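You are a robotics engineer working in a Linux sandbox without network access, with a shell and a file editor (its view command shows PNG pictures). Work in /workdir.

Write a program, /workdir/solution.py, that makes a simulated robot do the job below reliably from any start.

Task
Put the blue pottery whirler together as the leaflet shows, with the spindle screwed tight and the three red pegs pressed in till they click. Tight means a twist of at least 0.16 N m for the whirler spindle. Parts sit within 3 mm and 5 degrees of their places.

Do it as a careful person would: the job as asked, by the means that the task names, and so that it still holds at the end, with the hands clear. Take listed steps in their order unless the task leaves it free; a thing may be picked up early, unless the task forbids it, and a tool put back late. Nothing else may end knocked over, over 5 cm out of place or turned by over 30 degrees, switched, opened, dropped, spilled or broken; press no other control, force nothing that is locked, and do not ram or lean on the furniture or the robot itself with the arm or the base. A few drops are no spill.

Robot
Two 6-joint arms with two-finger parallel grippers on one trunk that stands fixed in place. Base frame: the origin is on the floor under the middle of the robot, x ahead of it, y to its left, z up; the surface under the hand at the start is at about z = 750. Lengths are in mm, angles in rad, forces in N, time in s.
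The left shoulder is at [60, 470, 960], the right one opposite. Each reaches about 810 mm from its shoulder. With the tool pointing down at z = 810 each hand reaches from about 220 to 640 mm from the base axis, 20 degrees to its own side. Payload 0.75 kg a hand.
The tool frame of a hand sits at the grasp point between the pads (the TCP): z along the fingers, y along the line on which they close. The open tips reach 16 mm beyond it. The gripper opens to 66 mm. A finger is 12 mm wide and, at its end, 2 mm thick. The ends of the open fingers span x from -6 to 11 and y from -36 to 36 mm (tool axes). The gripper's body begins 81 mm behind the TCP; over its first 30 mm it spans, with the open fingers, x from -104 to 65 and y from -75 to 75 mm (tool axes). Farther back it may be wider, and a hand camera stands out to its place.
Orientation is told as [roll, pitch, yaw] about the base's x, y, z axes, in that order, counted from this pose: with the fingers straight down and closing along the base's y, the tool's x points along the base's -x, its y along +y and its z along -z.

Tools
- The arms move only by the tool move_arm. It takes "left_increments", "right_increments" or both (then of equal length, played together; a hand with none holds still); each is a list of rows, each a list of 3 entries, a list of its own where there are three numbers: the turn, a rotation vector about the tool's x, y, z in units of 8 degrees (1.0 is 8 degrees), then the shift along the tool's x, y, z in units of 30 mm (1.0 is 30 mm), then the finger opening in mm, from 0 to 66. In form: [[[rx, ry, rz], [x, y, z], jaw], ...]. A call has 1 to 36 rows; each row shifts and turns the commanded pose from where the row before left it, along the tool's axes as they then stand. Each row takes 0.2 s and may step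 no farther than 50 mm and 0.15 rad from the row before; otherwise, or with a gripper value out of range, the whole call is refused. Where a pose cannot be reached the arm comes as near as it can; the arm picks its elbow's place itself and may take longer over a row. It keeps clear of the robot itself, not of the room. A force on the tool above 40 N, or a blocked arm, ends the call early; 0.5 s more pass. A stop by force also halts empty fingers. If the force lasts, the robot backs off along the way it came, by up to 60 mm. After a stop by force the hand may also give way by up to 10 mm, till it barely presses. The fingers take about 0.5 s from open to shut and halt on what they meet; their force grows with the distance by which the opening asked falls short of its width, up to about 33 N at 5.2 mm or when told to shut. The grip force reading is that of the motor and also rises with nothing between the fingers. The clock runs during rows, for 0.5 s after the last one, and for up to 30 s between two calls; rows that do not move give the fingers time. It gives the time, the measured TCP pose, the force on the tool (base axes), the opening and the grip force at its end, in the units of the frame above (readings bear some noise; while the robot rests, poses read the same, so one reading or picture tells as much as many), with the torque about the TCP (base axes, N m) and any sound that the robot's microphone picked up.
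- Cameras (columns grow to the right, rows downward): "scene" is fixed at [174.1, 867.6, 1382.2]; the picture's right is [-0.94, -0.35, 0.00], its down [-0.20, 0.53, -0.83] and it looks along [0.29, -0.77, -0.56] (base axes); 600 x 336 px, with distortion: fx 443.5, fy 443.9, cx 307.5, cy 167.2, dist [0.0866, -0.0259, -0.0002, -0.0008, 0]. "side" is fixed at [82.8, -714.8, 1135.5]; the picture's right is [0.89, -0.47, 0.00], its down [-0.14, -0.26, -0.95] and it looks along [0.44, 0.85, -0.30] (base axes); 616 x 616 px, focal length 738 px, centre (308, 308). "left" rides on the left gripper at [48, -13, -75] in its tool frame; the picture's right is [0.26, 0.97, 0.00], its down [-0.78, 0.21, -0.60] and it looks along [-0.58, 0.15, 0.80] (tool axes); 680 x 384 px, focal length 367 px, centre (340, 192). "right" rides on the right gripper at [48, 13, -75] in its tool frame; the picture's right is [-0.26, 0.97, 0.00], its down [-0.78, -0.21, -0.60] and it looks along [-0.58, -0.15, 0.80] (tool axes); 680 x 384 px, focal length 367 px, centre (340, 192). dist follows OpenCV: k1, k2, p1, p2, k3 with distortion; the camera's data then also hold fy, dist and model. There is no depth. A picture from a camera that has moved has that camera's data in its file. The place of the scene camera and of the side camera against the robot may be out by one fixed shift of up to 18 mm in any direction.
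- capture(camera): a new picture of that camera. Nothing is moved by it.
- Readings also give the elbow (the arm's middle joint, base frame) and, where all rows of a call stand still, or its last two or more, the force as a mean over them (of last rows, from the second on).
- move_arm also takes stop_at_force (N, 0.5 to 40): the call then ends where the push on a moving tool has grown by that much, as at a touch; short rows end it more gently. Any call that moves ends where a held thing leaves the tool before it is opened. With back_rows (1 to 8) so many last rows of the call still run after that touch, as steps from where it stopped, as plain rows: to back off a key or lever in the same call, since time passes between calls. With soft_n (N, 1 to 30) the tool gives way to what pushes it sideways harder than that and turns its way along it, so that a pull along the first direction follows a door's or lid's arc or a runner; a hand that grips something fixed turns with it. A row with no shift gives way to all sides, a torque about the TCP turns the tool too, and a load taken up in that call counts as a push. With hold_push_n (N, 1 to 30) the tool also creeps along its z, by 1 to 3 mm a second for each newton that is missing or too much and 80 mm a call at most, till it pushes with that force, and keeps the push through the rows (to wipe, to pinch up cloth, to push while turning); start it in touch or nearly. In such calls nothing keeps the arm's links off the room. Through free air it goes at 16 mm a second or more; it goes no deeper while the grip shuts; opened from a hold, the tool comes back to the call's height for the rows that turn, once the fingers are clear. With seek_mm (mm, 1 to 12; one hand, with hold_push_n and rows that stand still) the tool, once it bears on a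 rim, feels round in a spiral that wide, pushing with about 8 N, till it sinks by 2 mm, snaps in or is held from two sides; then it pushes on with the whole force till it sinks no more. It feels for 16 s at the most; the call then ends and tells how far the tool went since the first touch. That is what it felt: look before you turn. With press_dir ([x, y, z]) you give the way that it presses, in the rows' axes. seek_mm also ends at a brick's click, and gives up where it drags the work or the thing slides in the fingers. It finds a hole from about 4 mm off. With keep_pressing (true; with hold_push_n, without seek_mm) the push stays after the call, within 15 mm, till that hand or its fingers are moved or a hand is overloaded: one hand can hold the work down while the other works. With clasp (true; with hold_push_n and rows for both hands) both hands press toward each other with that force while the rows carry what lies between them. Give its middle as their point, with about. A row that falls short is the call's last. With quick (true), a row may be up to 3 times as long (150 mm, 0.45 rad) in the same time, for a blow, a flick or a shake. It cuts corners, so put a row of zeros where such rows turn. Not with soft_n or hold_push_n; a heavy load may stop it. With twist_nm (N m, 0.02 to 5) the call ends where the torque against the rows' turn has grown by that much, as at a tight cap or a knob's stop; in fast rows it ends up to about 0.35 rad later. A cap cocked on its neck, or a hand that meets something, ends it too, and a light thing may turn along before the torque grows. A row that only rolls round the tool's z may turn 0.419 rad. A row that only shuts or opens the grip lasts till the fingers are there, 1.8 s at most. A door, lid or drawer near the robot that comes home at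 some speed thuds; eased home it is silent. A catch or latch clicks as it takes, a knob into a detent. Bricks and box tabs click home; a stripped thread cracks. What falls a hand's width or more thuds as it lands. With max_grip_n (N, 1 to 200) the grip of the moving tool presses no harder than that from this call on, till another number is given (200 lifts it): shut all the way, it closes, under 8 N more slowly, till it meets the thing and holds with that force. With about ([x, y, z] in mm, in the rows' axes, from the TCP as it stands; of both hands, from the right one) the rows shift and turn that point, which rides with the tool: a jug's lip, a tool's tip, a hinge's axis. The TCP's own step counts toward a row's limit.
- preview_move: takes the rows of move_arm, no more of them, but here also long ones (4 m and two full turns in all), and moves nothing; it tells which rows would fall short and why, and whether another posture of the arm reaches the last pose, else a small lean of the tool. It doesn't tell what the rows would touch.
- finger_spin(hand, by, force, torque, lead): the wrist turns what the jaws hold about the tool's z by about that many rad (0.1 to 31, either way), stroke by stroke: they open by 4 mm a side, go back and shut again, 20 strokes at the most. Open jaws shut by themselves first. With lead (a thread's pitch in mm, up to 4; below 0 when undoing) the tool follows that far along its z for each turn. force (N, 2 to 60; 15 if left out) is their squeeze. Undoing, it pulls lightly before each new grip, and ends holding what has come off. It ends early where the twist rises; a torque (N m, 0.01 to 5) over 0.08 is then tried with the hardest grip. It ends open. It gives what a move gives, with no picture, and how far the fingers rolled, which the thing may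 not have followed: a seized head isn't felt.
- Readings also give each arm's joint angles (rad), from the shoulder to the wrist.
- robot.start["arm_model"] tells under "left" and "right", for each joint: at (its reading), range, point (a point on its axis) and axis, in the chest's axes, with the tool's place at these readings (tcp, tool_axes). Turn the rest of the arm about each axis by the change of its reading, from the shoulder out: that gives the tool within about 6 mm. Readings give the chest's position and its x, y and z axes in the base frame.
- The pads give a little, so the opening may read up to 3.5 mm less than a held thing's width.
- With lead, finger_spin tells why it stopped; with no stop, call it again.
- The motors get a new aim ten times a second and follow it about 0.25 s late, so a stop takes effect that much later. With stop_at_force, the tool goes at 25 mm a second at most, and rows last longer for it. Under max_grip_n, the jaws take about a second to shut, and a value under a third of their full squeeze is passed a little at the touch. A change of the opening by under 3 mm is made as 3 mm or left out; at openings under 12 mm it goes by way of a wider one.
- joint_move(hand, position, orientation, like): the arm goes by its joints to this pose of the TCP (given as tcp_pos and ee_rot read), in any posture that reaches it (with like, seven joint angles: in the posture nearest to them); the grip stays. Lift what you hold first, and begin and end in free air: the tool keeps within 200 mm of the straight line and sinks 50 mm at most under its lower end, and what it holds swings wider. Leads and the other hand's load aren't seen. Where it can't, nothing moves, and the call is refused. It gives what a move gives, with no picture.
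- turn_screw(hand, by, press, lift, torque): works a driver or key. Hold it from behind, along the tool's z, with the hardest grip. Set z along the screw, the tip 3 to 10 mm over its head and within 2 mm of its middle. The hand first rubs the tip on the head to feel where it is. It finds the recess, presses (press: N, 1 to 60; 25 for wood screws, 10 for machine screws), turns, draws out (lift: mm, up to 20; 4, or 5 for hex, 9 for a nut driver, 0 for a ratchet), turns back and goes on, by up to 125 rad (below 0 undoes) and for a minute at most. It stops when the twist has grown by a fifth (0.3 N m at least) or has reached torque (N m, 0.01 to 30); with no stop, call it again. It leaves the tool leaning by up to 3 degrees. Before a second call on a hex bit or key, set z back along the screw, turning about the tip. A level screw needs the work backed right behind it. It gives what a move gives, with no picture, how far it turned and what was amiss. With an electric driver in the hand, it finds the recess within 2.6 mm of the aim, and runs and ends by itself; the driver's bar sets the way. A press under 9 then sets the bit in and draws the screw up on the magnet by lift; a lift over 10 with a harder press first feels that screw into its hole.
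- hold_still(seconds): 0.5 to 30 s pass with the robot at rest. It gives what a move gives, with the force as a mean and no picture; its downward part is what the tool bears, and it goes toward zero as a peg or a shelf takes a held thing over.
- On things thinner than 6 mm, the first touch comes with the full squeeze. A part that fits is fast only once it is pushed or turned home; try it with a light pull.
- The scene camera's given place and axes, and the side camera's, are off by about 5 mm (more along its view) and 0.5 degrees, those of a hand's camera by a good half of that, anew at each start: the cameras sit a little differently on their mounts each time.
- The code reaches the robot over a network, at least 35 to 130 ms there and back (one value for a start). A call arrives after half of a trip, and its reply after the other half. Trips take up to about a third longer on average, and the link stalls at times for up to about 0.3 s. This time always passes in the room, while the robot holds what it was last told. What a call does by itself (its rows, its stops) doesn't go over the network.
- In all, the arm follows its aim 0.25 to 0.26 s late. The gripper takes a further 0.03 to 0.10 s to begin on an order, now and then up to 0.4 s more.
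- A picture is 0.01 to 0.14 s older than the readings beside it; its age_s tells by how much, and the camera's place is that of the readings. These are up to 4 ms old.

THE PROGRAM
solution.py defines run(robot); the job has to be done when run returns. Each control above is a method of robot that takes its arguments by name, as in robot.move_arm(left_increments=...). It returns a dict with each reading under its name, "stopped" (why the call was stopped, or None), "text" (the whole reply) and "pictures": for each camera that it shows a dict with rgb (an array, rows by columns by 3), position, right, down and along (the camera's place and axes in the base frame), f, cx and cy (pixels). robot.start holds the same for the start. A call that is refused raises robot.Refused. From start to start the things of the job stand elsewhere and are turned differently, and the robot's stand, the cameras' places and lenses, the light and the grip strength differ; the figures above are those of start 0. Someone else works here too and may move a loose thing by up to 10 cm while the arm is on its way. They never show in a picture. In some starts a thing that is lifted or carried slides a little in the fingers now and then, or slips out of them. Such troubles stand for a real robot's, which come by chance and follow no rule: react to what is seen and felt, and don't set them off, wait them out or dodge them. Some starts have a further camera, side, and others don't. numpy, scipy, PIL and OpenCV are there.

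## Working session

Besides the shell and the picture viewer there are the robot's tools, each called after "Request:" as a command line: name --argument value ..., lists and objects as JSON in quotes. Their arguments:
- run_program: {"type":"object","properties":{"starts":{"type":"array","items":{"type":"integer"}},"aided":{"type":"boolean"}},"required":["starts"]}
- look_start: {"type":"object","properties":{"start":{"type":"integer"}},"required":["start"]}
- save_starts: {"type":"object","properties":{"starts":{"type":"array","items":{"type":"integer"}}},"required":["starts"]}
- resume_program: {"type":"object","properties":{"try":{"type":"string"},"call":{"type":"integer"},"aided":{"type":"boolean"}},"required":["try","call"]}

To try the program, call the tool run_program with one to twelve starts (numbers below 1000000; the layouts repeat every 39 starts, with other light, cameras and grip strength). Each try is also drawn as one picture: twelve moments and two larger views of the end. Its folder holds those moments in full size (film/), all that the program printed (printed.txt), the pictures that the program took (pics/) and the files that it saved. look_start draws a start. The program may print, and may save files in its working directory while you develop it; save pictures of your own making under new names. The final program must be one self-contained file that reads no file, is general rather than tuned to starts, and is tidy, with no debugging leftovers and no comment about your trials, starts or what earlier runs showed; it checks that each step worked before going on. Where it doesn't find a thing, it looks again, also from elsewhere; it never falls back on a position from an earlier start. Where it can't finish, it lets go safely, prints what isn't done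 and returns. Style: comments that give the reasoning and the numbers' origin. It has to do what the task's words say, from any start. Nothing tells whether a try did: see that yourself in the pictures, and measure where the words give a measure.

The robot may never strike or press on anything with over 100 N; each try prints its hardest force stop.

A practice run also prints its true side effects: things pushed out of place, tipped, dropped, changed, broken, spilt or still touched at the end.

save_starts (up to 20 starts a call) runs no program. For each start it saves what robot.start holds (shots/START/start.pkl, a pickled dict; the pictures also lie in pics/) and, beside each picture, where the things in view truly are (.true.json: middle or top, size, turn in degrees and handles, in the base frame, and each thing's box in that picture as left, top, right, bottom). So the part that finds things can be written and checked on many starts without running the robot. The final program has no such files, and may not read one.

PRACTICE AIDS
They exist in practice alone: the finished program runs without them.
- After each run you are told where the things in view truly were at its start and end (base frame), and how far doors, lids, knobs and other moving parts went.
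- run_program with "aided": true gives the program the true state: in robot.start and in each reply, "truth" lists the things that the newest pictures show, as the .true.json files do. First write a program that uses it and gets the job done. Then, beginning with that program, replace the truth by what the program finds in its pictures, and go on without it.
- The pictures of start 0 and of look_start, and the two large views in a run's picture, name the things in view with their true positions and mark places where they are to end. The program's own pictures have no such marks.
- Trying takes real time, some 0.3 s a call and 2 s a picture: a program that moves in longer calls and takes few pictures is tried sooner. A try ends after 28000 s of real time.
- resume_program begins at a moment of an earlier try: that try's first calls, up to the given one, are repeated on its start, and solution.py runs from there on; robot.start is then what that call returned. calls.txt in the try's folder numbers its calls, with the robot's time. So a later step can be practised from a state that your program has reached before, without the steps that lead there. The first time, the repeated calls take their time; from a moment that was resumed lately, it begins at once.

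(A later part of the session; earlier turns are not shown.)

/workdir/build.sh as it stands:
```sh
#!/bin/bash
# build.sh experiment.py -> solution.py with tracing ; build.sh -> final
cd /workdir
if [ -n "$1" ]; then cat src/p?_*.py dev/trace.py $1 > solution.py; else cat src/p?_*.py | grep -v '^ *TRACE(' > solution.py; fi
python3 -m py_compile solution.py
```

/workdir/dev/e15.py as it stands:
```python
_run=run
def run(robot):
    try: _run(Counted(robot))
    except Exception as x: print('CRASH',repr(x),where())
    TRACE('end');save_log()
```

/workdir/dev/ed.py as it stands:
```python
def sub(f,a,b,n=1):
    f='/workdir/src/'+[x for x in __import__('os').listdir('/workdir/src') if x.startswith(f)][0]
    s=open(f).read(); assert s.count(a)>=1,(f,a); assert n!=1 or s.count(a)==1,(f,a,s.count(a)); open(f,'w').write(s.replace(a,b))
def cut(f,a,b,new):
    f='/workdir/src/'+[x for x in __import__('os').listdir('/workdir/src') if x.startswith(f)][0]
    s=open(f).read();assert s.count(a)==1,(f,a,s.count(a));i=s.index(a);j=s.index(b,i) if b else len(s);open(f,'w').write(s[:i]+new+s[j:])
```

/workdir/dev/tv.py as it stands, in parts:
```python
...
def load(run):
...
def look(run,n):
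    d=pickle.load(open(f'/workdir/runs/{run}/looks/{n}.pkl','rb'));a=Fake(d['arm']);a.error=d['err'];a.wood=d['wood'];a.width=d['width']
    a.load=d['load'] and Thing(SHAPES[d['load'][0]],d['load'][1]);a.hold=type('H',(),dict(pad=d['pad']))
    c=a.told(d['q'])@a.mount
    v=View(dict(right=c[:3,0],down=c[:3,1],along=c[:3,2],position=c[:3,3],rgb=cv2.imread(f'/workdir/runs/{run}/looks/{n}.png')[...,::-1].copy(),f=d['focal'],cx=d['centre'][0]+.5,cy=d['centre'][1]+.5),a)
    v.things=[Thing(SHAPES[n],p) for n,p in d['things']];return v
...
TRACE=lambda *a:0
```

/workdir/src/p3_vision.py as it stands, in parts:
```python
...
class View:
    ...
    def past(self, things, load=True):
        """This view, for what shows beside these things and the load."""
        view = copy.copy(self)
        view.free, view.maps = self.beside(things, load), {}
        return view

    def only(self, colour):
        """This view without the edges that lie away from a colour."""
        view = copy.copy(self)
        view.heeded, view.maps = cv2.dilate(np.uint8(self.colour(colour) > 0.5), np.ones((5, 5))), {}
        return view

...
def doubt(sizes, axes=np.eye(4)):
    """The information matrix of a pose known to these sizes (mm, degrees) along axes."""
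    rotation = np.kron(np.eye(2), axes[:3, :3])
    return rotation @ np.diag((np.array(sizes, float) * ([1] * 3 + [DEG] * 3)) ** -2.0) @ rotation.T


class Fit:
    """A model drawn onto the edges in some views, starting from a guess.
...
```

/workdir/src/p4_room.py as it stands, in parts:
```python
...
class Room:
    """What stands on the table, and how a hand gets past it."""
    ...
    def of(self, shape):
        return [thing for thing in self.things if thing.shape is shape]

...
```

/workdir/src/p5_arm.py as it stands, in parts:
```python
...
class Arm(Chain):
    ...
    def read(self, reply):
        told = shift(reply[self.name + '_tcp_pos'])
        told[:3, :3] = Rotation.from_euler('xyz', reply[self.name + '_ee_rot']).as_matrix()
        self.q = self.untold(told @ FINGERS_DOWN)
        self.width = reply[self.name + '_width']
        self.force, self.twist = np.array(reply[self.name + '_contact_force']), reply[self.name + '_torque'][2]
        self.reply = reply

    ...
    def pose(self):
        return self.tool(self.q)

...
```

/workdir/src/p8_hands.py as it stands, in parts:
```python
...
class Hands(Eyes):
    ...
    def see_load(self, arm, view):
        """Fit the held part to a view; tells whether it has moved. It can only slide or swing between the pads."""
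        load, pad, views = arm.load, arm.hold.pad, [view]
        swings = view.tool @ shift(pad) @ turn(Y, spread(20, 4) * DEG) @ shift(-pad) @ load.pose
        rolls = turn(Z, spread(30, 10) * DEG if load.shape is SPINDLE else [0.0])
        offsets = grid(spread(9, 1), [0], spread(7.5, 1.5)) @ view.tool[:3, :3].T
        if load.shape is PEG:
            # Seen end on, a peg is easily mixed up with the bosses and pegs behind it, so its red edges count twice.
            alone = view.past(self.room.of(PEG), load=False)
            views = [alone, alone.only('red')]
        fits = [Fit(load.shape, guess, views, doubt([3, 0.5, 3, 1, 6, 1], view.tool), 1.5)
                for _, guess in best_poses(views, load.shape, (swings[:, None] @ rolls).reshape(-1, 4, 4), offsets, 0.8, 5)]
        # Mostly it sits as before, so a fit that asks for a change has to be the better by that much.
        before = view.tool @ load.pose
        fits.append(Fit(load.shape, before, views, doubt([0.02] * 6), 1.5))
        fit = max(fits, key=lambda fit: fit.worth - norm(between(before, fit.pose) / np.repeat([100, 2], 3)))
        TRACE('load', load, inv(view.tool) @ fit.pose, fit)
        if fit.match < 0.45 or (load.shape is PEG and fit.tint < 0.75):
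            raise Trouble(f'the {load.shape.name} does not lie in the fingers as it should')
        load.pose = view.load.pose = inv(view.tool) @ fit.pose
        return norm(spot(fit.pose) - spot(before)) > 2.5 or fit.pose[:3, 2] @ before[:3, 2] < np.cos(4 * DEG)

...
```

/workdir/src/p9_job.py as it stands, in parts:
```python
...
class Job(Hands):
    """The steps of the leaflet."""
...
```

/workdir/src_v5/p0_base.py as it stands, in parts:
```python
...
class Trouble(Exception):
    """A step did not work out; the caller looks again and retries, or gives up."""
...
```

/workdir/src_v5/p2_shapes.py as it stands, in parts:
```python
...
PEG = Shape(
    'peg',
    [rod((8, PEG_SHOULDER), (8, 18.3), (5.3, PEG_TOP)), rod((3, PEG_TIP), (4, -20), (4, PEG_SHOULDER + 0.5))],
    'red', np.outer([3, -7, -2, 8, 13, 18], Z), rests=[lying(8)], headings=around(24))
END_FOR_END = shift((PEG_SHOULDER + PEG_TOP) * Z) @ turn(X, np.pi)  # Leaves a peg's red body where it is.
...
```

```bash
cd /workdir && sed -n 301,600p src/p9*
```

```text
        TRACE('spindle', fit)
        if fit.match < 0.5:
            return None
        left = spot(fit.pose)[2] - spot(self.seat(SPINDLE_SEAT))[2]
        spindle.pose = aligned(shift(spot(fit.pose) + max(-left, 0) * Z), fit.pose)
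        return left

    def find_in_foot(self, spindle):
        """Look from up to three sides for the spindle in the foot; gives how far it is from home, or None."""
        for _ in range(3):
            left = self.height_in_foot(spindle, self.look_at_whirler(self.left))
            if left is not None:
                return left
        return None

    def after_stroke(self, spindle):
        left = self.height_in_foot(spindle, self.look(self.left))
        if left is None:
            raise Trouble('the spindle is not where the hand has turned it')
        return left

    def over_spindle(self, spindle, tips, spins, roll):
        """The left hand's pose on the spindle's axis with its fingertips at this height on it, nearest to a roll."""
        tools = spindle.pose @ shift((tips + FINGERTIP) * Z) @ turn(Z, spins) @ FINGERS_DOWN
        return tools[np.abs(self.left.solve(tools)[:, 5] - roll).argmin()]

    def run_down(self, spindle):
        """Start the thread by the shaft, in strokes of the wrist.

        It has 7 to go at 1.5 a turn, so a stroke of 5.4 rad makes 1.3. The shaft would
        roll out of the pads as the thread comes home, so this ends well before that.
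        """
        arm = self.left
        arm.jaw = OPEN
        self.travel(arm, arm.solve(self.over_spindle(spindle, HEX_TOP + 6, around(72), 2.7) @ LAST_LOOK))
        arm.jaw = 34
        self.line(arm, self.over_spindle(spindle, HEX_TOP + 18, around(72), 2.7))
        for _ in range(4):
            arm.settle(self.over_spindle(spindle, HEX_TOP + 7, around(720), 2.7), within=1.0)
            arm.grip(0)
            free = arm.roll(-2.7, 0.2, twist_nm=0.12)
            TRACE('stroke', arm.width, arm.twist, arm.force, free)
            arm.grip(44)
            if not free:
                break
            arm.roll(2.7, 0.4)
            if self.after_stroke(spindle) < 2.7:
                break
        self.line(arm, shift(55 * Z) @ arm.pose)

    def twist_home(self):
        """Turn the gripped hexagon on for one stroke; tells whether it has become tight.

        The twist reading holds about 0.13 N m of the wrist's own friction and as
        much noise. So 0.42 in the mean of three is well over the 0.16 asked for, and
        not much more can be had: the foot turns along on the table.
        """
        arm, twists = self.left, []
        stopped = not arm.roll(-2.0, 0.06, twist_nm=0.15)
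        while stopped and len(twists) < 16 and not (len(twists) > 2 and np.mean(twists[-3:]) > 0.42):
            arm.roll(arm.aim[5] - 0.02 * (arm.twist < 0.5), 0.03)
            twists.append(arm.twist)
            TRACE('tighten', arm.q[5], (arm.aim[5] - arm.q[5]) * 1000, arm.twist)
        arm.roll(arm.q[5], 0.05)
        return stopped and np.mean(twists[-3:]) > 0.34

    def tighten(self, spindle):
        """Turn the spindle home by its hexagon, on which the pads cannot slip; a stroke makes 1 mm."""
        arm = self.left
        for _ in range(12):
            goal = self.over_spindle(spindle, HEX_BOTTOM + 4, around(6) + 30 * DEG, 2.2)
            arm.jaw = OPEN
            self.travel(arm, arm.solve(shift(60 * Z) @ goal))
            arm.jaw = 48
            self.line(arm, shift(20 * Z) @ goal)
            arm.settle(goal, within=1.2)
            arm.grip(0, 4)
            TRACE('hex', arm.width)
            tight = self.twist_home()
            arm.grip(48)
            self.line(arm, shift(30 * Z) @ arm.pose)
            arm.jaw = OPEN
            self.line(arm, shift(25 * Z) @ arm.pose)
            left = self.after_stroke(spindle)
            TRACE('home', tight, left)
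            if tight and left < 3:
                return
        raise Trouble('the spindle does not get tight')

    def mount_spindle(self, spindle):
        if spindle not in self.stack:
            self.make_ready()
            self.stand_spindle(spindle)
        left = self.find_in_foot(spindle)
        if left is None:
            raise Missing(spindle)
        if left > 4.5:
            self.run_down(spindle)
        self.tighten(spindle)

    def free_bosses(self):
        places = self.head.pose @ shift(BOSSES - PEG_SHOULDER * Z)
        return places[[all(apart(spot(place), part.middle) > 20 for part in self.stack if part.shape is PEG) for place in places]]

    def press(self, arm, home):
        """Push the held peg down toward home, harder and harder, and let it go; tells whether it has clicked."""
        goal, tip = home @ inv(arm.load.pose), carry(arm.load.pose, PEG_TIP * Z[None])[0]
        for force in range(6, 31, 3):  # The task's range for push fits.
            height = spot(arm.pose)[2] - spot(goal)[2]
            if arm.clicked or height < -6:  # So deep, the fingers must be sliding.
                break
            if force > 10 and height > 7:  # 9 N take a peg down to its catch.
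                raise Trouble('the peg stands beside its hole')
            self.line(arm, shift((height - 1.5) * Z) @ goal, 4, free=False, bend=arm.bend(-force * Z, tip))
            TRACE('press', force, between(goal, arm.pose) * [1, 1, 1, 57, 57, 57], arm.force, arm.width, arm.clicked)
        self.line(arm, shift((spot(arm.pose) - spot(goal)) * Z) @ goal, 4, free=False)
        if not arm.clicked and self.see_load(arm, self.look(arm)) and lean(arm.pose @ arm.load.pose) > 10 * DEG:
            raise Trouble('the peg has swung out of its hole')
        self.let_go(arm, home)
        return arm.clicked

    def height_in_boss(self, peg, places, view):
        """How far over its home a view shows a peg in one of these bosses, or None."""
        fits = [Fit(PEG, best_poses([view], PEG, place[None], grid([0], [0], np.arange(-1, 13)), 1, 1)[0][1],
                    [view], doubt([1, 1, 2, 2, 2, 1]), 1.5) for place in places]
        fit, place = max(zip(fits, places), key=lambda pair: pair[0].match * pair[0].tint)
        TRACE('in boss', between(place, fit.pose)[:3], fit)
        if fit.match < 0.4 or fit.tint < 0.6:
            return None
        peg.pose = shift((spot(fit.pose) - spot(place)) * Z) @ place
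        return spot(peg.pose)[2] - spot(place)[2]

    def press_in(self, peg):
        """Set a peg into a free boss, if it is not yet in one, and press it till it has clicked and sits home."""
        arm, clicked = self.left, False
        if peg not in self.stack:
            arm = self.fetch(peg, self.free_bosses())
            home, _ = self.insert(arm, self.free_bosses, PEG_SHOULDER - PEG_TIP, PEG_TIP * Z)
            clicked = self.press(arm, home)
            self.stack.append(peg)
        for presses in range(4):
            view = self.look_at_whirler(arm)
            homes = self.head.pose @ shift(BOSSES - PEG_SHOULDER * Z)
            rise = self.height_in_boss(peg, homes[[apart(spot(homes), peg.middle).argmin()]], view)
            if rise is None:
                raise Missing(peg)
            # A peg that has not clicked stands 3 high. Should the click have gone unheard, it is home after a second push.
            if (clicked and rise < 2.5) or (presses and rise < 1.5):
                return
            # It was pushed askew. Standing free in its hole, it is upright for a new grip.
            arm, hold, spin, _ = plan(self.arms, peg, peg.pose[None], self.besides(peg), self.besides(peg))
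            self.grasp(arm, peg, hold, spin)
            self.stack.remove(peg)
            clicked |= self.press(arm, shift(-rise * Z) @ arm.pose @ arm.load.pose)
            self.stack.append(peg)
        raise Trouble('the peg does not click')

    def find_again(self, part):
        """Find a part that was moved or has fallen."""
        if part is self.foot:
            return self.find_whirler()
        self.room.things = self.besides(part)
        if part in self.stack:
            self.stack.remove(part)
        height = self.next_height()
        if part.shape in (WASHER, BALL_RING, HEAD) and apart(part.middle, self.foot.middle) < 25 and self.seated(part, height):
            return self.note_on_whirler(part, height)
        if part.shape is PEG and self.head and apart(part.middle, self.foot.middle) < 90:
            view = self.look_at_whirler(self.left)
            if self.height_in_boss(part, self.free_bosses(), view) is not None:
                self.room.things.append(part)
                return self.stack.append(part)
        if part.shape is SPINDLE and apart(part.middle, self.foot.middle) < 25:
            part.pose = self.seat(SPINDLE_START)
            self.room.things.append(part)
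            if self.find_in_foot(part) is not None:
                return self.stack.append(part)
            self.room.things.remove(part)
        pose, views = self.look_for(part.shape, RING_LEVELS if part.shape in THICKNESS else [0], part.middle, fallen=True)
        board, = self.room.of(BOARD)
        rings = [ring for ring in self.room.things + [part] if on_post(ring) and board.distance(ring.middle[None]) < 12]
        part.pose = pose
        self.room.things.append(part)
        if on_post(part) and apart(carry(board.pose, POSTS), part.middle).min() > 8:
            # A ring that sits at a post's height, but not on a known post, has been moved with its board.
            moved = self.find_board(part, views)
            if moved is not None:
                for ring in rings:
                    ring.pose = pose if ring is part else moved @ inv(board.pose) @ ring.pose
                board.pose = moved

    def next_height(self):
        return SPINDLE_SEAT + HEX_TOP + sum(THICKNESS.get(part.shape, 0) for part in self.stack)

    def recover(self):
        """Get back to empty hands, with the place of every part known."""
        for arm in self.arms:
            self.astray += filter(None, [self.back_off(arm)])
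        for arm in self.arms:
            self.empty(arm)
        while self.astray:
            self.find_again(self.astray[0])
            del self.astray[0]

    def attempt(self, step, *arguments):
        """Do a step; after trouble, put things right and do it again."""
        for tries in range(12):
            try:
                if tries:
                    self.recover()
                return step(*arguments)
            except (Trouble, self.robot.Refused, ValueError) as trouble:  # A fit to nothing is a ValueError.
                print(f'Trouble: {trouble}')
                TRACE('trouble', trouble, where())
                if isinstance(trouble, Missing) and trouble.thing not in self.astray:
                    self.astray.append(trouble.thing)
        raise Lost('the trouble does not end')

    def finish(self, step, *arguments):
        """Do the next step of the leaflet."""
        self.attempt(step, *arguments)
        print(f'Done: {self.undone.pop(0)}')
        TRACE('step', self)

    def assemble(self):
        self.attempt(self.calibrate)
        self.attempt(self.survey)
        TRACE('things', *self.room.things)
        TRACE('step', self)
        room = self.room
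        (spindle,), (ring,), (head,), washers = room.of(SPINDLE), room.of(BALL_RING), room.of(HEAD), room.of(WASHER)
        self.finish(self.mount_spindle, spindle)
        for part in (washers[0], ring, washers[1]):
            self.finish(self.slip_on, part, self.next_height())
        self.attempt(self.ready_pegs)
        self.finish(self.slip_on, head, HEAD_SEAT)
        # The right hand reaches only the bosses on its own side, so its pegs go first.
        for peg in sorted(room.of(PEG), key=lambda peg: peg.middle[1]):
            self.finish(self.press_in, peg)

    def withdraw(self):
        """End with both hands empty and clear of everything."""
        def release(arm):
            if arm.load:  # There was no place to lay it, so it is set on whatever lies below.
                self.lower(arm, shift(np.r_[arm.pose[:2, 3], TABLE] - spot(arm.pose)) @ arm.pose @ arm.load.pose, 0, 7)
                self.let_go(arm, arm.pose @ arm.load.pose)

        for arm in self.arms:
            for step in (self.back_off, self.empty, release, lambda arm: self.travel(arm, PARKED)):
                try:
                    step(arm)
                except (Trouble, self.robot.Refused, ValueError) as trouble:
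                    print(f'Trouble: {trouble}')


def run(robot):
    job = Job(robot)
    try:
        job.assemble()
    except Lost as reason:
        print(f'Giving up, since {reason}. Not done: {", ".join(job.undone)}.')
    finally:
        job.withdraw()
```

```bash
cd /workdir && cat dev/trace.py && cat dev/sum.py && cat dev/surv.py && cat dev/inhand.py && cat dev/lastlook.py && cat dev/e19.py
```

```text
import pickle,time,os
np.set_printoptions(precision=2,suppress=True,linewidth=250)
class Counted:
    """counts calls as calls.txt does, logs replies"""
    n=0;clock=0
    def __init__(s,r): s.r=r;s.start=r.start;s.Refused=r.Refused
    def __getattr__(s,k):
        f=getattr(s.r,k)
        def g(**a):
            out=f(**a);Counted.n+=1;Counted.clock=out.get('clock',Counted.clock)
            if k!='capture':
                extra=[l for l in out['text'].split('\n') if not l.startswith(('left','right','chest','clock'))]
                if extra: TRACE('TEXT',extra,[x for x in out if not x.startswith(('left','right','chest','clock','text','stopped','pictures'))])
                LOG.append((Counted.n,k,a,{x:y for x,y in out.items() if x!='pictures'}))
            return out
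        return g
LOG=[]
def TRACE(tag,*a):
    def f(x):
        if isinstance(x,Fit): return f"[{getattr(x.shape,'name','')} {spot(x.pose)} z{x.pose[:3,2]} m{x.match:.2f} v{x.visible:.2f} t{x.tint:.2f}]"
        if isinstance(x,Hold): return f'H(w{x.thickness:.0f} jaw{x.jaw:.0f} h{carry(x.tool,x.pad[None])[0,2]:.0f} tilt{np.arctan2(x.tool[0,2],-x.tool[2,2])/DEG:.0f} c{x.cost:.1f})'
        if isinstance(x,Chain): return x.name
        if isinstance(x,Shape): return x.name
        if isinstance(x,Thing): return f"<{x.shape.name} {spot(x.pose)} z{x.pose[:3,2]}>"
        if isinstance(x,np.ndarray) and x.shape==(4,4): return f"P{spot(x)}z{x[:3,2]}"
        if isinstance(x,np.ndarray) and x.size>12: return f"rms{np.sqrt(np.mean(x**2)):.2f}"
        if isinstance(x,float): return f"{x:.2f}"
        return str(x)
    with open('trace.txt','a') as o: print(f'#{Counted.n} t{Counted.clock:.0f} c{time.process_time():.0f}',tag,*map(f,a),file=o)
    if tag=='step': checkpoint(*a)
SHAPES={s.name:s for s in (FOOT,SPINDLE,PEG,WASHER,BALL_RING,HEAD,BOARD,LEAFLET,RIM,SHEET)}
class _P(pickle.Pickler):
    def persistent_id(s,o):
        if isinstance(o,Shape): return ('shape',o.name)
        if isinstance(o,Counted): return ('robot',)
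        if isinstance(o,type) and o.__name__ in ('Thing','Room','Arm','Eyes','Job','Hands','View','Hold','Job'): return ('class',o.__name__)
def checkpoint(job,*a):
    views=job.views;job.views=[]
    with open(f'state_{Counted.n}.pkl','wb') as o: _P(o).dump(job)
    job.views=views;save_log()
def save_log(): pickle.dump(LOG,open('log.pkl','wb'))
def restore(path,robot):
    class U(pickle.Unpickler):
        def persistent_load(s,p): return SHAPES[p[1]] if p[0]=='shape' else robot if p[0]=='robot' else globals()[p[1]]
    Counted.n=int(path.split('_')[-1][:-4])
    e=U(open(path,'rb')).load()
    for a in e.arms:
        a.__dict__.setdefault('shunned',[]);a.__dict__.setdefault('clicked',False);q,w=a.q,a.width;a.read(robot.start);TRACE('restore',a,(a.q-q)*1000,a.width-w,robot.start.get('stopped'))
        assert np.abs(a.q-q).max()<.04 and abs(a.width-w)<3,'replay differs'
    return e
def dump_views(e,name='views.pkl'):
    pickle.dump(dict(err=[a.error for a in e.arms],wood=[a.wood for a in e.arms],foot=e.foot.pose,views=[(v.arm.name,v.q,v.width,cv2.imencode('.png',v.rgb)[1]) for v in e.views]),open(name,'wb'))
_look=Eyes.look
def _traced_look(s,arm):
    v=_look(s,arm);os.makedirs('looks',exist_ok=True);cv2.imwrite(f'looks/{Counted.n}.png',v.rgb[...,::-1])
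    pickle.dump(dict(arm=arm.name,q=v.q,width=v.width,err=arm.error,wood=arm.wood,focal=v.focal,centre=v.centre,load=v.load and (v.load.shape.name,v.load.pose),pad=getattr(arm,'hold',None) and arm.hold.pad,things=[(t.shape.name,t.pose) for t in s.room.things]),open(f'looks/{Counted.n}.pkl','wb'))
    return v
Eyes.look=_traced_look
def where():
    import traceback
    return ' '.join(l.split(', in ')[1]+':'+l.split('line ')[1].split(',')[0] for l in traceback.format_exc().split('\n') if ', in ' in l)
# sum.py RUNPREFIX : troubles and step times per try
import glob,re,sys
for d in sorted(glob.glob(f'/workdir/runs/{sys.argv[1]}*')):
    T=open(d+'/trace.txt').read().split('\n');print(d.split('/')[-1],'steps',*[l.split()[0] for l in T if re.match(r'#\d+ t\d+ c\d+ (step|end)',l)])
    for l in T:
        if re.match(r'#\d+ t\d+ c\d+ trouble',l): print('   ',re.sub(r' t\d+ c\d+ trouble|attempt:\d+ |; the commanded pose is now the measured one|:\d+','',l)[:150])
# replay the survey's search on the pictures of a run: surv.py RUN...
exec(open('/workdir/dev/tv.py').read())
import os,re
for run in sys.argv[1:]:
    T=open(f'/workdir/runs/{run}/trace.txt').read();m=re.search(r'#(\d+) .* things (.*)',T)
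    if not m: continue
    ns=sorted(int(f[:-4]) for f in os.listdir(f'/workdir/runs/{run}/looks') if f.endswith('pkl'))
    V=[look(run,n) for n in ns if n<=int(m[1])]
    st=state(f'/workdir/runs/{run}/state_{m[1]}.pkl')
    for v in V:
        o=getattr(st,v.arm.name);v.arm.error=o.error;v.arm.wood=o.wood;v.place()
    e=Job.__new__(Job);e.room=Room(st.room.of(FOOT)+st.room.of(LEAFLET));t=time.time();out=[];TT=truth(run);ft=[x for x in TT if 'foot' in x['name']][0]['centre']
    for shape,count in PARTS.items():
        f=e.search(shape,V,area(STEPS[shape],*([POST_TOP] if shape in THICKNESS else [0])),count);e.room.things+=f
        for th in f:
            k=min(st.room.of(shape),key=lambda o:norm(o.middle-th.middle));out.append(f"{shape.name[:2]}{norm(k.middle-th.middle):.0f}"+'!'*int(k.pose[:3,2]@th.pose[:3,2]<.9))
        out+=['MISS']*(count-len(f))
    print(run,len(V),f'{time.time()-t:.0f}s',*out,flush=True)
exec(open('/workdir/dev/tv.py').read())
import re
for run in sys.argv[2:]:
    for m in re.finditer(r'#(\d+) \S+ \S+ load <'+sys.argv[1]+r'.*?> P\[(.*?)\]z\[(.*?)\].* m(\S+)',open(f'/workdir/runs/{run}/trace.txt').read()):
        v=look(run,int(m[1]));e=Job.__new__(Job);e.room=Room(v.things);got=[];TRACE=lambda *a:got.append(a);p0=v.arm.load.pose.copy()
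        try: e.see_load(v.arm,v);t=''
        except Trouble: t='TROUBLE'
        _,_,p,f=got[0];old=np.array(m[2].split(),float);oz=np.array(m[3].split(),float)
        print(run,m[1],f'old m{m[4]} new m{f.match:.2f} t {f.tint:.2f} v{f.visible:.2f} vs old {norm(spot(p)-old):.1f}mm {np.degrees(norm(p[:3,2]-oz)):.0f}deg  vs prior {norm(spot(p-p0)):.1f}mm {np.degrees(norm((p-p0)[:3,2])):.0f}deg',t)
exec(open('/workdir/dev/tv.py').read())
import re
for run in sys.argv[1:]:
    for m in re.finditer(r'#(\d+) \S+ \S+ before <peg \[(.*?)\]',open(f'/workdir/runs/{run}/trace.txt').read()):
        v=look(run,int(m[1]));c=np.array(m[2].split(),float);t=min([t for t in v.things if t.shape is PEG],key=lambda t:norm(spot(t.pose)-c))
        if lean(t.pose)<.5: continue
        t.pose=shift(spot(t.pose))@turn(Z,np.arctan2(t.pose[1,2],t.pose[0,2]))@lying(0)
        v=v.past([o for o in v.things if o is not t and o.shape is PEG])
        a=Hands.refit(t,v,turns=spread(12,6)*DEG);b=Hands.refit(Thing(PEG,a.pose@END_FOR_END),v,2)
        print(run,m[1],f'sight {unit(v.eye-t.middle)@t.pose[:3,2]:5.2f} | {a.match:.2f} {a.tint:.2f} | {b.match:.2f} {b.tint:.2f} | {a.match-b.match:5.2f} {a.tint-b.tint:5.2f}')
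# deliberate drops
STATE="/workdir/runs/021_start7/state_331.pkl";N=8;SEED=1;WHAT=None
def run(robot):
    robot=Counted(robot);e=restore(STATE,robot);e.astray=[];rng=np.random.default_rng(SEED);r=e.room
    for k in range(N):
      try:
        if e.head: part=[p for p in r.of(PEG) if p not in e.stack];part=part[k%len(part)];places=e.free_bosses;entry=PEG_SHOULDER-PEG_TIP
        elif not e.stack:
            e.make_ready();part=r.of(SPINDLE)[0];places=lambda:e.seat(SPINDLE_START)[None];entry=2
        else:
            part=[p for p in r.of(BALL_RING)+r.of(WASHER) if p not in e.stack] if WHAT is None else r.of(HEAD);part=part[k%len(part)];ht=e.next_height();places=lambda:e.seat(ht)[None];entry=SHAFT_TOP-ht
        def go():
            arm=e.fetch(part,places());place=e.best_put(arm,places())
            off=np.r_[rng.normal(size=2)*rng.choice([6,25,50]),entry+rng.uniform(15,60)]
            e.travel(arm,arm.solve(shift(off)@place@inv(arm.load.pose)));return arm
        arm=e.attempt(go);TRACE('DROP',arm.pose@arm.load.pose);arm.grip(arm.hold.jaw+6);arm.grip(0,5)
        e.attempt(e.recover)
        T=[t for t in robot.capture(camera='scene').get('truth',[]) if part.shape.name.split()[-1] in t['name']]
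        T=min(T,key=lambda t:norm(t['centre']-part.middle)) if T else {}
        TRACE('FOUND',part.middle,part.pose[:3,2],T.get('centre'),T.get('tilt'))
      except Lost as x:
        TRACE('FOUND LOST',x,[(t['centre'],t.get('tilt')) for t in robot.capture(camera='scene').get('truth',[]) if part.shape.name.split()[-1] in t['name']]);e.astray=[]
        if not [p for p in r.of(part.shape) if p not in e.stack]: break
      except Exception as x: print('CRASH',repr(x),where());break
    save_log()
```

```bash
cd /workdir && cat > /tmp/flip.py <<'E'
exec(open('/workdir/dev/tv.py').read())
import re
for run in sys.argv[1:]:
    for m in re.finditer(r'#(\d+) \S+ \S+ load <peg.*?> P\[(.*?)\]z\[(.*?)\].* m(\S+)',open(f'/workdir/runs/{run}/trace.txt').read()):
        v=look(run,int(m[1]));e=Job.__new__(Job);e.room=Room(v.things);got=[];TRACE=lambda *a:got.append(a);p0=v.arm.load.pose.copy()
        try: e.see_load(v.arm,v);t=''
        except Trouble: t='TROUBLE'
        _,_,p,f=got[0]
        alone = v.past(e.room.of(PEG), load=False);views = [alone, alone.only('red')]
        g=Fit(PEG,f.pose@END_FOR_END,views,doubt([3, 0.5, 3, 1, 6, 1], v.tool),2.5)
        print(run,m[1],f'm{f.match:.2f} t {f.tint:.2f} | flipped m{g.match:.2f} t {g.tint:.2f} | {f.worth-g.worth:.2f}',t)
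E
OMP_NUM_THREADS=1 timeout 550 python3 /tmp/flip.py $(ls runs | grep -E '^03[46]')
```

```text
034_start10 385 m0.95 t 0.95 | flipped m0.63 t 0.57 | 0.70 
034_start10 388 m0.95 t 0.96 | flipped m0.62 t 0.57 | 0.71 
034_start10 420 m0.94 t 0.96 | flipped m0.36 t 0.60 | 0.95 
034_start10 423 m0.94 t 0.96 | flipped m0.34 t 0.63 | 0.94 
034_start10 448 m0.94 t 0.96 | flipped m0.59 t 0.59 | 0.73 
034_start10 451 m0.94 t 0.96 | flipped m0.62 t 0.59 | 0.70 
034_start4 368 m0.94 t 0.96 | flipped m0.66 t 0.59 | 0.65 
034_start4 371 m0.94 t 0.96 | flipped m0.66 t 0.59 | 0.65 
034_start4 400 m0.94 t 0.95 | flipped m0.74 t 0.55 | 0.61 
034_start4 404 m0.94 t 0.96 | flipped m0.78 t 0.55 | 0.57 
034_start4 444 m0.77 t 0.95 | flipped m0.53 t 0.94 | 0.25 
034_start4 455 m0.66 t 0.95 | flipped m0.53 t 0.94 | 0.14 
034_start5 382 m0.94 t 0.96 | flipped m0.77 t 0.58 | 0.55 
034_start5 386 m0.94 t 0.95 | flipped m0.77 t 0.57 | 0.54 
034_start5 414 m0.94 t 0.95 | flipped m0.80 t 0.58 | 0.51 
034_start5 417 m0.94 t 0.95 | flipped m0.78 t 0.58 | 0.53 
034_start5 446 m0.94 t 0.95 | flipped m0.75 t 0.59 | 0.56 
034_start5 450 m0.94 t 0.94 | flipped m0.75 t 0.58 | 0.56 
034_start6 454 m0.95 t 0.96 | flipped m0.60 t 0.63 | 0.68 
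034_start6 457 m0.95 t 0.96 | flipped m0.28 t 0.67 | 0.95 
034_start6 490 m0.69 t 0.95 | flipped m0.31 t 0.79 | 0.54 
034_start6 493 m0.68 t 0.93 | flipped m0.36 t 0.79 | 0.46 
034_start6 525 m0.95 t 0.95 | flipped m0.60 t 0.54 | 0.76 
034_start6 528 m0.95 t 0.96 | flipped m0.61 t 0.56 | 0.74 
034_start6 541 m0.94 t 0.96 | flipped m0.69 t 0.54 | 0.68 
034_start6 545 m0.95 t 0.95 | flipped m0.68 t 0.56 | 0.66 
036_start14 341 m0.73 t 0.97 | flipped m0.61 t 0.68 | 0.40 
036_start14 344 m0.76 t 0.97 | flipped m0.53 t 0.66 | 0.54 
036_start14 375 m0.79 t 0.96 | flipped m0.49 t 0.96 | 0.31 
036_start14 378 m0.78 t 0.97 | flipped m0.47 t 0.96 | 0.33 
036_start14 413 m0.94 t 0.95 | flipped m0.70 t 0.54 | 0.65 
036_start14 416 m0.93 t 0.95 | flipped m0.73 t 0.54 | 0.62 
036_start15 369 m0.77 t 0.96 | flipped m0.46 t 0.93 | 0.34 
036_start15 372 m0.80 t 0.95 | flipped m0.44 t 0.93 | 0.38 
036_start15 399 m0.58 t 0.83 | flipped m0.76 t 0.86 | -0.20 
036_start15 403 m0.58 t 0.84 | flipped m0.78 t 0.84 | -0.20 
036_start15 414 m0.72 t 0.50 | flipped m0.36 t 0.31 | 0.54 TROUBLE
036_start15 460 m0.93 t 0.95 | flipped m0.36 t 0.83 | 0.69 
036_start15 463 m0.83 t 0.96 | flipped m0.36 t 0.65 | 0.78 
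036_start15 491 m0.91 t 0.95 | flipped m0.36 t 0.65 | 0.85 
036_start15 537 m0.94 t 0.96 | flipped m0.65 t 0.60 | 0.64 
036_start15 540 m0.94 t 0.95 | flipped m0.32 t 0.60 | 0.97 
036_start15 572 m0.94 t 0.96 | flipped m0.65 t 0.56 | 0.68 
036_start15 575 m0.94 t 0.96 | flipped m0.48 t 0.53 | 0.90 
036_start8 417 m0.67 t 0.94 | flipped m0.42 t 0.76 | 0.42 
036_start8 420 m0.63 t 0.95 | flipped m0.42 t 0.78 | 0.39 
036_start8 468 m0.94 t 0.96 | flipped m0.67 t 0.58 | 0.65 
036_start8 471 m0.94 t 0.96 | flipped m0.36 t 0.64 | 0.90 
036_start8 508 m0.94 t 0.95 | flipped m0.65 t 0.58 | 0.66 
036_start8 512 m0.90 t 0.94 | flipped m0.67 t 0.57 | 0.60 
036_start9 343 m0.76 t 0.96 | flipped m0.50 t 0.95 | 0.26 
036_start9 346 m0.76 t 0.96 | flipped m0.53 t 0.95 | 0.24 
036_start9 414 m0.94 t 0.96 | flipped m0.68 t 0.57 | 0.66 
036_start9 418 m0.86 t 0.96 | flipped m0.63 t 0.58 | 0.61 
036_start9 445 m0.79 t 0.94 | flipped m0.61 t 0.94 | 0.18 
036_start9 448 m0.74 t 0.94 | flipped m0.55 t 0.94 | 0.19 
```

```bash
cd /workdir && cat > /tmp/e.py <<'E'
exec(open('dev/ed.py').read())
sub('p8',"""        fits = [Fit(load.shape, guess, views, doubt([3, 0.5, 3, 1, 6, 1], view.tool), 1.5)
""","""        pinched = doubt([3, 0.5, 3, 1, 6, 1], view.tool)
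        fits = [Fit(load.shape, guess, views, pinched, 1.5)
""")
sub('p8',"""        if fit.match < 0.45 or (load.shape is PEG and fit.tint < 0.75):
""","""        if load.shape is PEG and Fit(PEG, fit.pose @ END_FOR_END, views, pinched, 2.5).worth > fit.worth + 0.05:
            load.pose = load.pose @ END_FOR_END
            raise Trouble('the peg is held the wrong way round')
        if fit.match < 0.45 or (load.shape is PEG and fit.tint < 0.75):
""")
E
python3 /tmp/e.py && (OMP_NUM_THREADS=1 timeout 560 python3 dev/surv.py $(ls runs | grep -E '^03[6]') > /tmp/s1.txt 2>&1 &  OMP_NUM_THREADS=1 timeout 560 python3 dev/surv.py $(ls runs | grep -E '^03[4]') > /tmp/s2.txt 2>&1; wait); cat /tmp/s1.txt /tmp/s2.txt; grep -h 'in boss' runs/03[46]*/trace.txt | awk '{print $NF, $(NF-2)}' | tr '\n' ' '
```

```text
036_start14 19 28s he0 pe0 pe0 pe0 wa1 wa2 ba0 sp0
036_start15 22 29s he2 pe0 pe0 pe10! wa1 wa1 ba2 sp0
036_start8 46 34s he1 pe1 pe1 pe1 wa0 wa1 ba0 sp0
036_start9 21 23s he0 pe0 pe10! pe0 wa0 wa0 ba0 sp0
034_start10 19 28s he0 pe0 pe0 pe0 wa0 wa0 ba0 sp0
034_start4 19 25s he0 pe0 pe0 pe0 wa0 wa0 ba0 sp1
034_start5 20 22s he0 pe0 pe0 pe0 wa0 wa0 ba0 sp0
034_start6 19 24s he0 pe0 pe0 pe0 wa0 wa0 ba0 sp1
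t0.96] m0.81 t0.96] m0.89 t0.94] m0.75 t0.96] m0.88 t0.96] m0.94 t0.96] m0.72 t0.96] m0.62 t0.94] m0.84 t0.96] m0.71 t0.96] m0.83 t0.95] m0.72 t0.96] m0.81 t0.95] m0.68 t0.96] m0.87 t0.93] m0.76 t0.96] m0.73 t0.04] m0.28 t0.04] m0.47 t0.04] m0.51 t0.04] m0.53 t0.96] m0.88 t0.96] m0.77 t0.96] m0.74 t0.96] m0.70 t0.96] m0.86 t0.96] m0.83 t0.96] m0.75 t0.96] m0.78 
```

```bash
cd /workdir && ./build.sh dev/e15.py && cp -r src src_v6
```

```text
(no output)
```

Request:
run_program --starts '[16,17,18,19]'

```text
start 16: the program ran to its end; ended at 977 s after 466 calls; force stops 0; side effects: none; picture: runs/037_start16/film.png
truly, at the start (base frame, mm): bearing washer middle [336.0, -141.0, 779.0], turned 98.0 degrees; ball ring middle [410.0, -131.0, 780.0], turned 98.0 degrees; bearing washer middle [484.0, -121.0, 779.0], turned 98.0 degrees; spoked whirler head middle [543.0, 302.0, 770.0], turned 0.0 degrees; whirler spindle middle [560.0, -149.0, 763.0], turned -37.0 degrees; centring peg middle [342.0, 86.0, 758.0], turned 77.0 degrees; centring peg middle [577.0, 117.0, 758.0], turned 168.0 degrees; centring peg middle [363.0, 247.0, 758.0], turned -175.0 degrees; whirler parts board middle [421.0, -99.0, 765.0], turned -82.0 degrees; cast whirler foot middle [460.0, 115.0, 771.0], turned -90.0 degrees
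truly, at the end (base frame, mm): bearing washer middle [455.0, 107.0, 826.0], turned 35.0 degrees; ball ring middle [455.0, 107.0, 819.0], turned 24.0 degrees; bearing washer middle [455.0, 107.0, 811.0], turned 54.0 degrees; spoked whirler head middle [454.0, 108.0, 850.0], turned 56.0 degrees; whirler spindle middle [455.0, 108.0, 821.0], turned 85.0 degrees; centring peg middle [450.0, 52.0, 880.0], turned -25.0 degrees; centring peg middle [504.0, 132.0, 880.0], turned 77.0 degrees; centring peg middle [408.0, 139.0, 880.0], turned 56.0 degrees
truly, parts that move: door lever turns from 0 (shut) to 40 (open) degrees: -0 at the start, -0 to -0 on the way, -0 at the end
Done: spindle screwed tight
Done: first washer
Done: ball ring
Done: second washer
Done: head
Done: first peg
Done: second peg
Done: third peg

start 17: the program ran to its end; ended at 861 s after 431 calls; force stops 0; side effects: none; picture: runs/037_start17/film.png
truly, at the start (base frame, mm): bearing washer middle [339.0, -114.0, 779.0], turned 86.0 degrees; ball ring middle [414.0, -119.0, 780.0], turned 86.0 degrees; bearing washer middle [489.0, -125.0, 779.0], turned 86.0 degrees; spoked whirler head middle [457.0, 331.0, 770.0], turned 2.0 degrees; whirler spindle middle [588.0, 164.0, 763.0], turned -1.0 degrees; centring peg middle [300.0, -203.0, 758.0], turned 23.0 degrees; centring peg middle [389.0, 3.0, 758.0], turned 45.0 degrees; centring peg middle [287.0, 146.0, 758.0], turned 132.0 degrees; whirler parts board middle [431.0, -91.0, 765.0], turned -94.0 degrees; cast whirler foot middle [460.0, 115.0, 771.0], turned -90.0 degrees
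truly, at the end (base frame, mm): bearing washer middle [460.0, 114.0, 826.0], turned 112.0 degrees; ball ring middle [461.0, 114.0, 819.0], turned -170.0 degrees; bearing washer middle [461.0, 113.0, 811.0], turned 34.0 degrees; spoked whirler head middle [460.0, 113.0, 850.0], turned -43.0 degrees; whirler spindle middle [460.0, 114.0, 821.0], turned 72.0 degrees; centring peg middle [405.0, 126.0, 880.0], turned -70.0 degrees; centring peg middle [476.0, 60.0, 880.0], turned 168.0 degrees; centring peg middle [498.0, 155.0, 880.0], turned 74.0 degrees
Done: spindle screwed tight
Done: first washer
Done: ball ring
Done: second washer
Done: head
Done: first peg
Done: second peg
Done: third peg

start 18: the program ran to its end; ended at 874 s after 435 calls; force stops 0; side effects: none; picture: runs/037_start18/film.png
truly, at the start (base frame, mm): bearing washer middle [391.0, -134.0, 779.0], turned 83.0 degrees; ball ring middle [465.0, -143.0, 780.0], turned 83.0 degrees; bearing washer middle [540.0, -152.0, 779.0], turned 83.0 degrees; spoked whirler head middle [484.0, 308.0, 770.0], turned 124.0 degrees; whirler spindle middle [321.0, -22.0, 763.0], turned 1.0 degrees; centring peg middle [342.0, 152.0, 758.0], turned -109.0 degrees; centring peg middle [294.0, -145.0, 758.0], turned 49.0 degrees; centring peg middle [528.0, 6.0, 758.0], turned -155.0 degrees; cast whirler foot middle [460.0, 115.0, 771.0], turned -90.0 degrees; whirler parts board middle [484.0, -115.0, 765.0], turned -97.0 degrees
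truly, at the end (base frame, mm): bearing washer middle [459.0, 117.0, 811.0], turned -162.0 degrees; ball ring middle [459.0, 116.0, 819.0], turned -171.0 degrees; bearing washer middle [459.0, 116.0, 826.0], turned 173.0 degrees; spoked whirler head middle [459.0, 116.0, 850.0], turned 168.0 degrees; whirler spindle middle [459.0, 116.0, 821.0], turned 119.0 degrees; centring peg middle [417.0, 154.0, 880.0], turned -114.0 degrees; centring peg middle [447.0, 61.0, 880.0], turned -131.0 degrees; centring peg middle [511.0, 133.0, 880.0], turned -153.0 degrees
Done: spindle screwed tight
Done: first washer
Done: ball ring
Done: second washer
Done: head
Done: first peg
Done: second peg
Done: third peg

start 19: the program ran to its end; ended at 885 s after 426 calls; force stops 0; side effects: none; picture: runs/037_start19/film.png
truly, at the start (base frame, mm): bearing washer middle [360.0, -115.0, 779.0], turned 90.0 degrees; ball ring middle [435.0, -115.0, 780.0], turned 90.0 degrees; bearing washer middle [510.0, -115.0, 779.0], turned 90.0 degrees; spoked whirler head middle [413.0, 309.0, 770.0], turned 93.0 degrees; whirler spindle middle [342.0, 36.0, 763.0], turned -178.0 degrees; centring peg middle [623.0, -127.0, 758.0], turned -168.0 degrees; centring peg middle [345.0, 153.0, 758.0], turned 24.0 degrees; centring peg middle [399.0, 7.0, 758.0], turned 4.0 degrees; cast whirler foot middle [460.0, 115.0, 771.0], turned -90.0 degrees; whirler parts board middle [450.0, -85.0, 765.0], turned -90.0 degrees; leaflet middle [742.0, 127.0, 883.0], turned -98.0 degrees
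truly, at the end (base frame, mm): bearing washer middle [460.0, 115.0, 811.0], turned 101.0 degrees; ball ring middle [460.0, 116.0, 819.0], turned 12.0 degrees; bearing washer middle [460.0, 115.0, 826.0], turned 43.0 degrees; spoked whirler head middle [459.0, 116.0, 850.0], turned 75.0 degrees; whirler spindle middle [460.0, 115.0, 821.0], turned -84.0 degrees; centring peg middle [406.0, 130.0, 880.0], turned -114.0 degrees; centring peg middle [473.0, 62.0, 880.0], turned -143.0 degrees; centring peg middle [499.0, 155.0, 880.0], turned 62.0 degrees
Done: spindle screwed tight
Done: first washer
Done: ball ring
Done: second washer
Trouble: stopped in row 6 (left hand): the held thing left the tool; the commanded pose is now the measured one
Done: head
Done: first peg
Done: second peg
Done: third peg
```

```bash
cd /workdir; python3 dev/sum.py 037; grep -h 'in boss' runs/037*/trace.txt | cut -c1-160; grep -h -E ' (before|home) ' runs/037*/trace.txt | awk '{print $4,$5,$(NF-2),$(NF-1),$NF}' | tr '\n' ';'; grep -E 'whirler|home|tighten' runs/037_start16/trace.txt | cut -c1-150 | head -50
```

```text
037_start16 steps #59 #222 #256 #288 #318 #361 #400 #433 #462 #466
037_start17 steps #46 #177 #208 #244 #277 #316 #355 #386 #427 #431
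037_start18 steps #47 #161 #197 #239 #267 #325 #357 #397 #431 #435
037_start19 steps #49 #160 #188 #217 #251 #318 #349 #389 #422 #426
    #279 stopped in row 6 (left hand): the held thing left the tool slip_on insert look_at_whirler go_to_best travel go
#400 t861 c149 in boss [ 0.4   0.   -0.11] [peg [457.47  50.66 879.31] z[ 0.01 -0.02  1.  ] m0.81 v1.00 t0.91]
#433 t917 c159 in boss [ 0.14 -0.21  0.15] [peg [411.98 135.29 879.19] z[ 0.01 -0.01  1.  ] m0.73 v1.00 t0.89]
#462 t970 c166 in boss [-0.71 -0.11  0.63] [peg [507.66 130.94 879.5 ] z[-0.04 -0.01  1.  ] m0.77 v1.00 t0.92]
#355 t731 c127 in boss [-0.5   0.23  0.19] [peg [410.31 127.26 879.43] z[-0.02  0.01  1.  ] m0.84 v1.00 t0.91]
#386 t790 c136 in boss [ 0.02 -0.26  0.65] [peg [482.5   63.3  880.04] z[0.01 0.01 1.  ] m0.84 v1.00 t0.92]
#427 t854 c142 in boss [-0.26 -0.12 -0.56] [peg [503.55 158.53 878.89] z[-0.01  0.02  1.  ] m0.81 v1.00 t0.91]
#357 t735 c131 in boss [ 0.62  0.22 -1.15] [peg [449.49  65.11 878.15] z[ 0.   -0.02  1.  ] m0.77 v1.00 t0.91]
#397 t803 c140 in boss [-0.46  0.25  0.81] [peg [416.48 155.95 879.69] z[-0. -0.  1.] m0.78 v1.00 t0.87]
#431 t864 c148 in boss [0.06 0.55 0.12] [peg [511.9  137.56 879.1 ] z[-0.02  0.01  1.  ] m0.75 v1.00 t0.86]
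#349 t749 c133 in boss [-0.56  0.2   0.06] [peg [406.84 130.79 879.62] z[-0.01 -0.03  1.  ] m0.82 v0.81 t0.86]
#389 t819 c142 in boss [-0.49 -0.3   0.35] [peg [497.94 159.42 880.1 ] z[-0.03  0.01  1.  ] m0.82 v1.00 t0.91]
#422 t876 c151 in boss [-0.04  0.47  0.31] [peg [475.22  65.34 879.54] z[-0.02  0.03  1.  ] m0.79 v1.00 t0.91]
before <spindle m0.70 v1.00 t0.85];home False home False -0.01;home False home False -0.86;home True home True -2.35;before <washer m0.79 v1.00 t0.93];before <ball m0.81 v1.00 t0.98];before <washer m0.78 v1.00 t0.98];before <peg m0.96 v1.00 t0.90];before <head m0.79 v0.57 t0.97];before <peg m0.88 v1.00 t0.92];before <peg m0.92 v1.00 t0.93];before <peg m0.91 v1.00 t0.89];before <spindle m0.76 v1.00 t0.92];before <spindle m0.85 v1.00 t0.85];home False home False 0.66;home False home False -0.41;home True home True -0.20;before <washer m0.82 v1.00 t0.98];before <ball m0.82 v1.00 t0.98];before <washer m0.68 v1.00 t0.98];before <head m0.77 v0.62 t0.94];before <peg m0.84 v1.00 t0.93];before <peg m0.86 v1.00 t0.93];before <peg m0.72 v1.00 t0.95];before <spindle m0.81 v0.77 t0.65];home False home False -0.02;home False home False 0.07;home True home True -2.23;before <washer m0.71 v1.00 t0.98];before <ball m0.76 v1.00 t0.94];before <washer m0.77 v1.00 t0.98];before <peg m0.94 v1.00 t0.90];before <head m0.79 v0.56 t0.94];before <peg m0.86 v1.00 t0.94];before <peg m0.91 v1.00 t0.94];before <peg m0.94 v1.00 t0.89];before <spindle m0.86 v1.00 t0.85];home False home False -0.06;home False home False -0.74;home True home True -2.50;before <washer m0.73 v1.00 t0.98];before <ball m0.84 v1.00 t0.98];before <washer m0.73 v1.00 t0.97];before <peg m0.76 v1.00 t0.92];before <head m0.75 v0.68 t0.94];before <head m0.70 v0.66 t0.98];before <peg m0.84 v1.00 t0.91];before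 <peg m0.91 v1.00 t0.92];before <peg m0.89 v1.00 t0.94];#73 t246 c70 whirler <foot [463.89 113.42 750.  ] z[0. 0. 1.]> [foot [463.93 113.29 750.56] z[-0. -0.  1.] m0.73 v0.82 t0.98]
#87 t274 c71 whirler <foot [463.93 113.29 750.56] z[0. 0. 1.]> [foot [461.42 110.04 749.94] z[-0. -0.  1.] m0.92 v0.70 t0.95]
#104 t305 c73 whirler <foot [461.42 110.04 749.94] z[0. 0. 1.]> [foot [458.28 105.08 750.04] z[-0. -0.  1.] m0.87 v0.75 t0.98]
#110 t324 c75 whirler <foot [458.28 105.08 750.04] z[0. 0. 1.]> [foot [458.38 105.27 749.82] z[-0.  0.  1.] m0.90 v0.85 t0.98]
#130 t355 c77 whirler <foot [458.38 105.27 749.82] z[0. 0. 1.]> [foot [459.54 106.05 750.43] z[ 0. -0.  1.] m0.92 v0.59 t0.89]
#184 t473 c79 home False -0.01
#200 t512 c80 home False -0.86
#207 t536 c80 tighten 0.32 -19.69 0.22
#208 t537 c80 tighten 0.30 -23.66 0.32
#209 t538 c80 tighten 0.28 -25.58 0.36
#210 t539 c80 tighten 0.26 -23.63 0.35
#211 t540 c80 tighten 0.24 -19.29 0.40
#212 t540 c80 tighten 0.23 -30.42 0.44
#213 t541 c80 tighten 0.20 -20.05 0.37
#214 t542 c80 tighten 0.19 -31.30 0.45
#215 t543 c80 tighten 0.16 -28.38 0.43
#216 t544 c80 tighten 0.14 -27.17 0.37
#217 t545 c80 tighten 0.13 -31.62 0.47
#222 t549 c80 home True -2.35
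#234 t575 c85 whirler <foot [459.54 106.05 750.43] z[0. 0. 1.]> [foot [458.7  105.73 750.08] z[0. 0. 1.] m0.91 v0.47 t0.98]
#270 t632 c92 whirler <foot [458.7  105.73 750.08] z[0. 0. 1.]> [foot [459.19 106.59 749.95] z[-0. -0.  1.] m0.92 v0.37 t0.97]
#301 t674 c98 whirler <foot [459.19 106.59 749.95] z[0. 0. 1.]> [foot [459.05 106.4  750.03] z[-0.   -0.01  1.  ] m0.92 v0.44 t0.96]
#346 t769 c132 whirler <foot [459.05 106.4  750.03] z[0. 0. 1.]> [foot [458.98 106.79 749.93] z[0. 0. 1.] m0.95 v0.39 t0.96]
#376 t826 c145 whirler <head [458.98 106.79 829.93] z[0. 0. 1.]> [head [458.23 105.15 829.17] z[-0.   -0.01  1.  ] m0.81 v0.93 t0.98]
#400 t861 c149 whirler <head [458.23 105.15 829.17] z[0. 0. 1.]> [head [458.44 106.64 829.23] z[-0.   -0.01  1.  ] m0.81 v0.98 t0.98]
#412 t890 c155 whirler <head [458.44 106.64 829.23] z[0. 0. 1.]> [head [459.22 106.96 829.07] z[-0.  0.  1.] m0.86 v0.97 t0.90]
#433 t917 c158 whirler <head [459.22 106.96 829.07] z[0. 0. 1.]> [head [459.64 106.32 828.84] z[-0.  0.  1.] m0.76 v0.89 t0.86]
#444 t943 c162 whirler <head [459.64 106.32 828.84] z[0. 0. 1.]> [head [458.67 105.75 828.95] z[0. 0. 1.] m0.74 v0.89 t0.86]
#462 t970 c165 whirler <head [458.67 105.75 828.95] z[0. 0. 1.]> [head [458.07 106.45 828.67] z[-0.  0.  1.] m0.74 v0.95 t0.83]
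```

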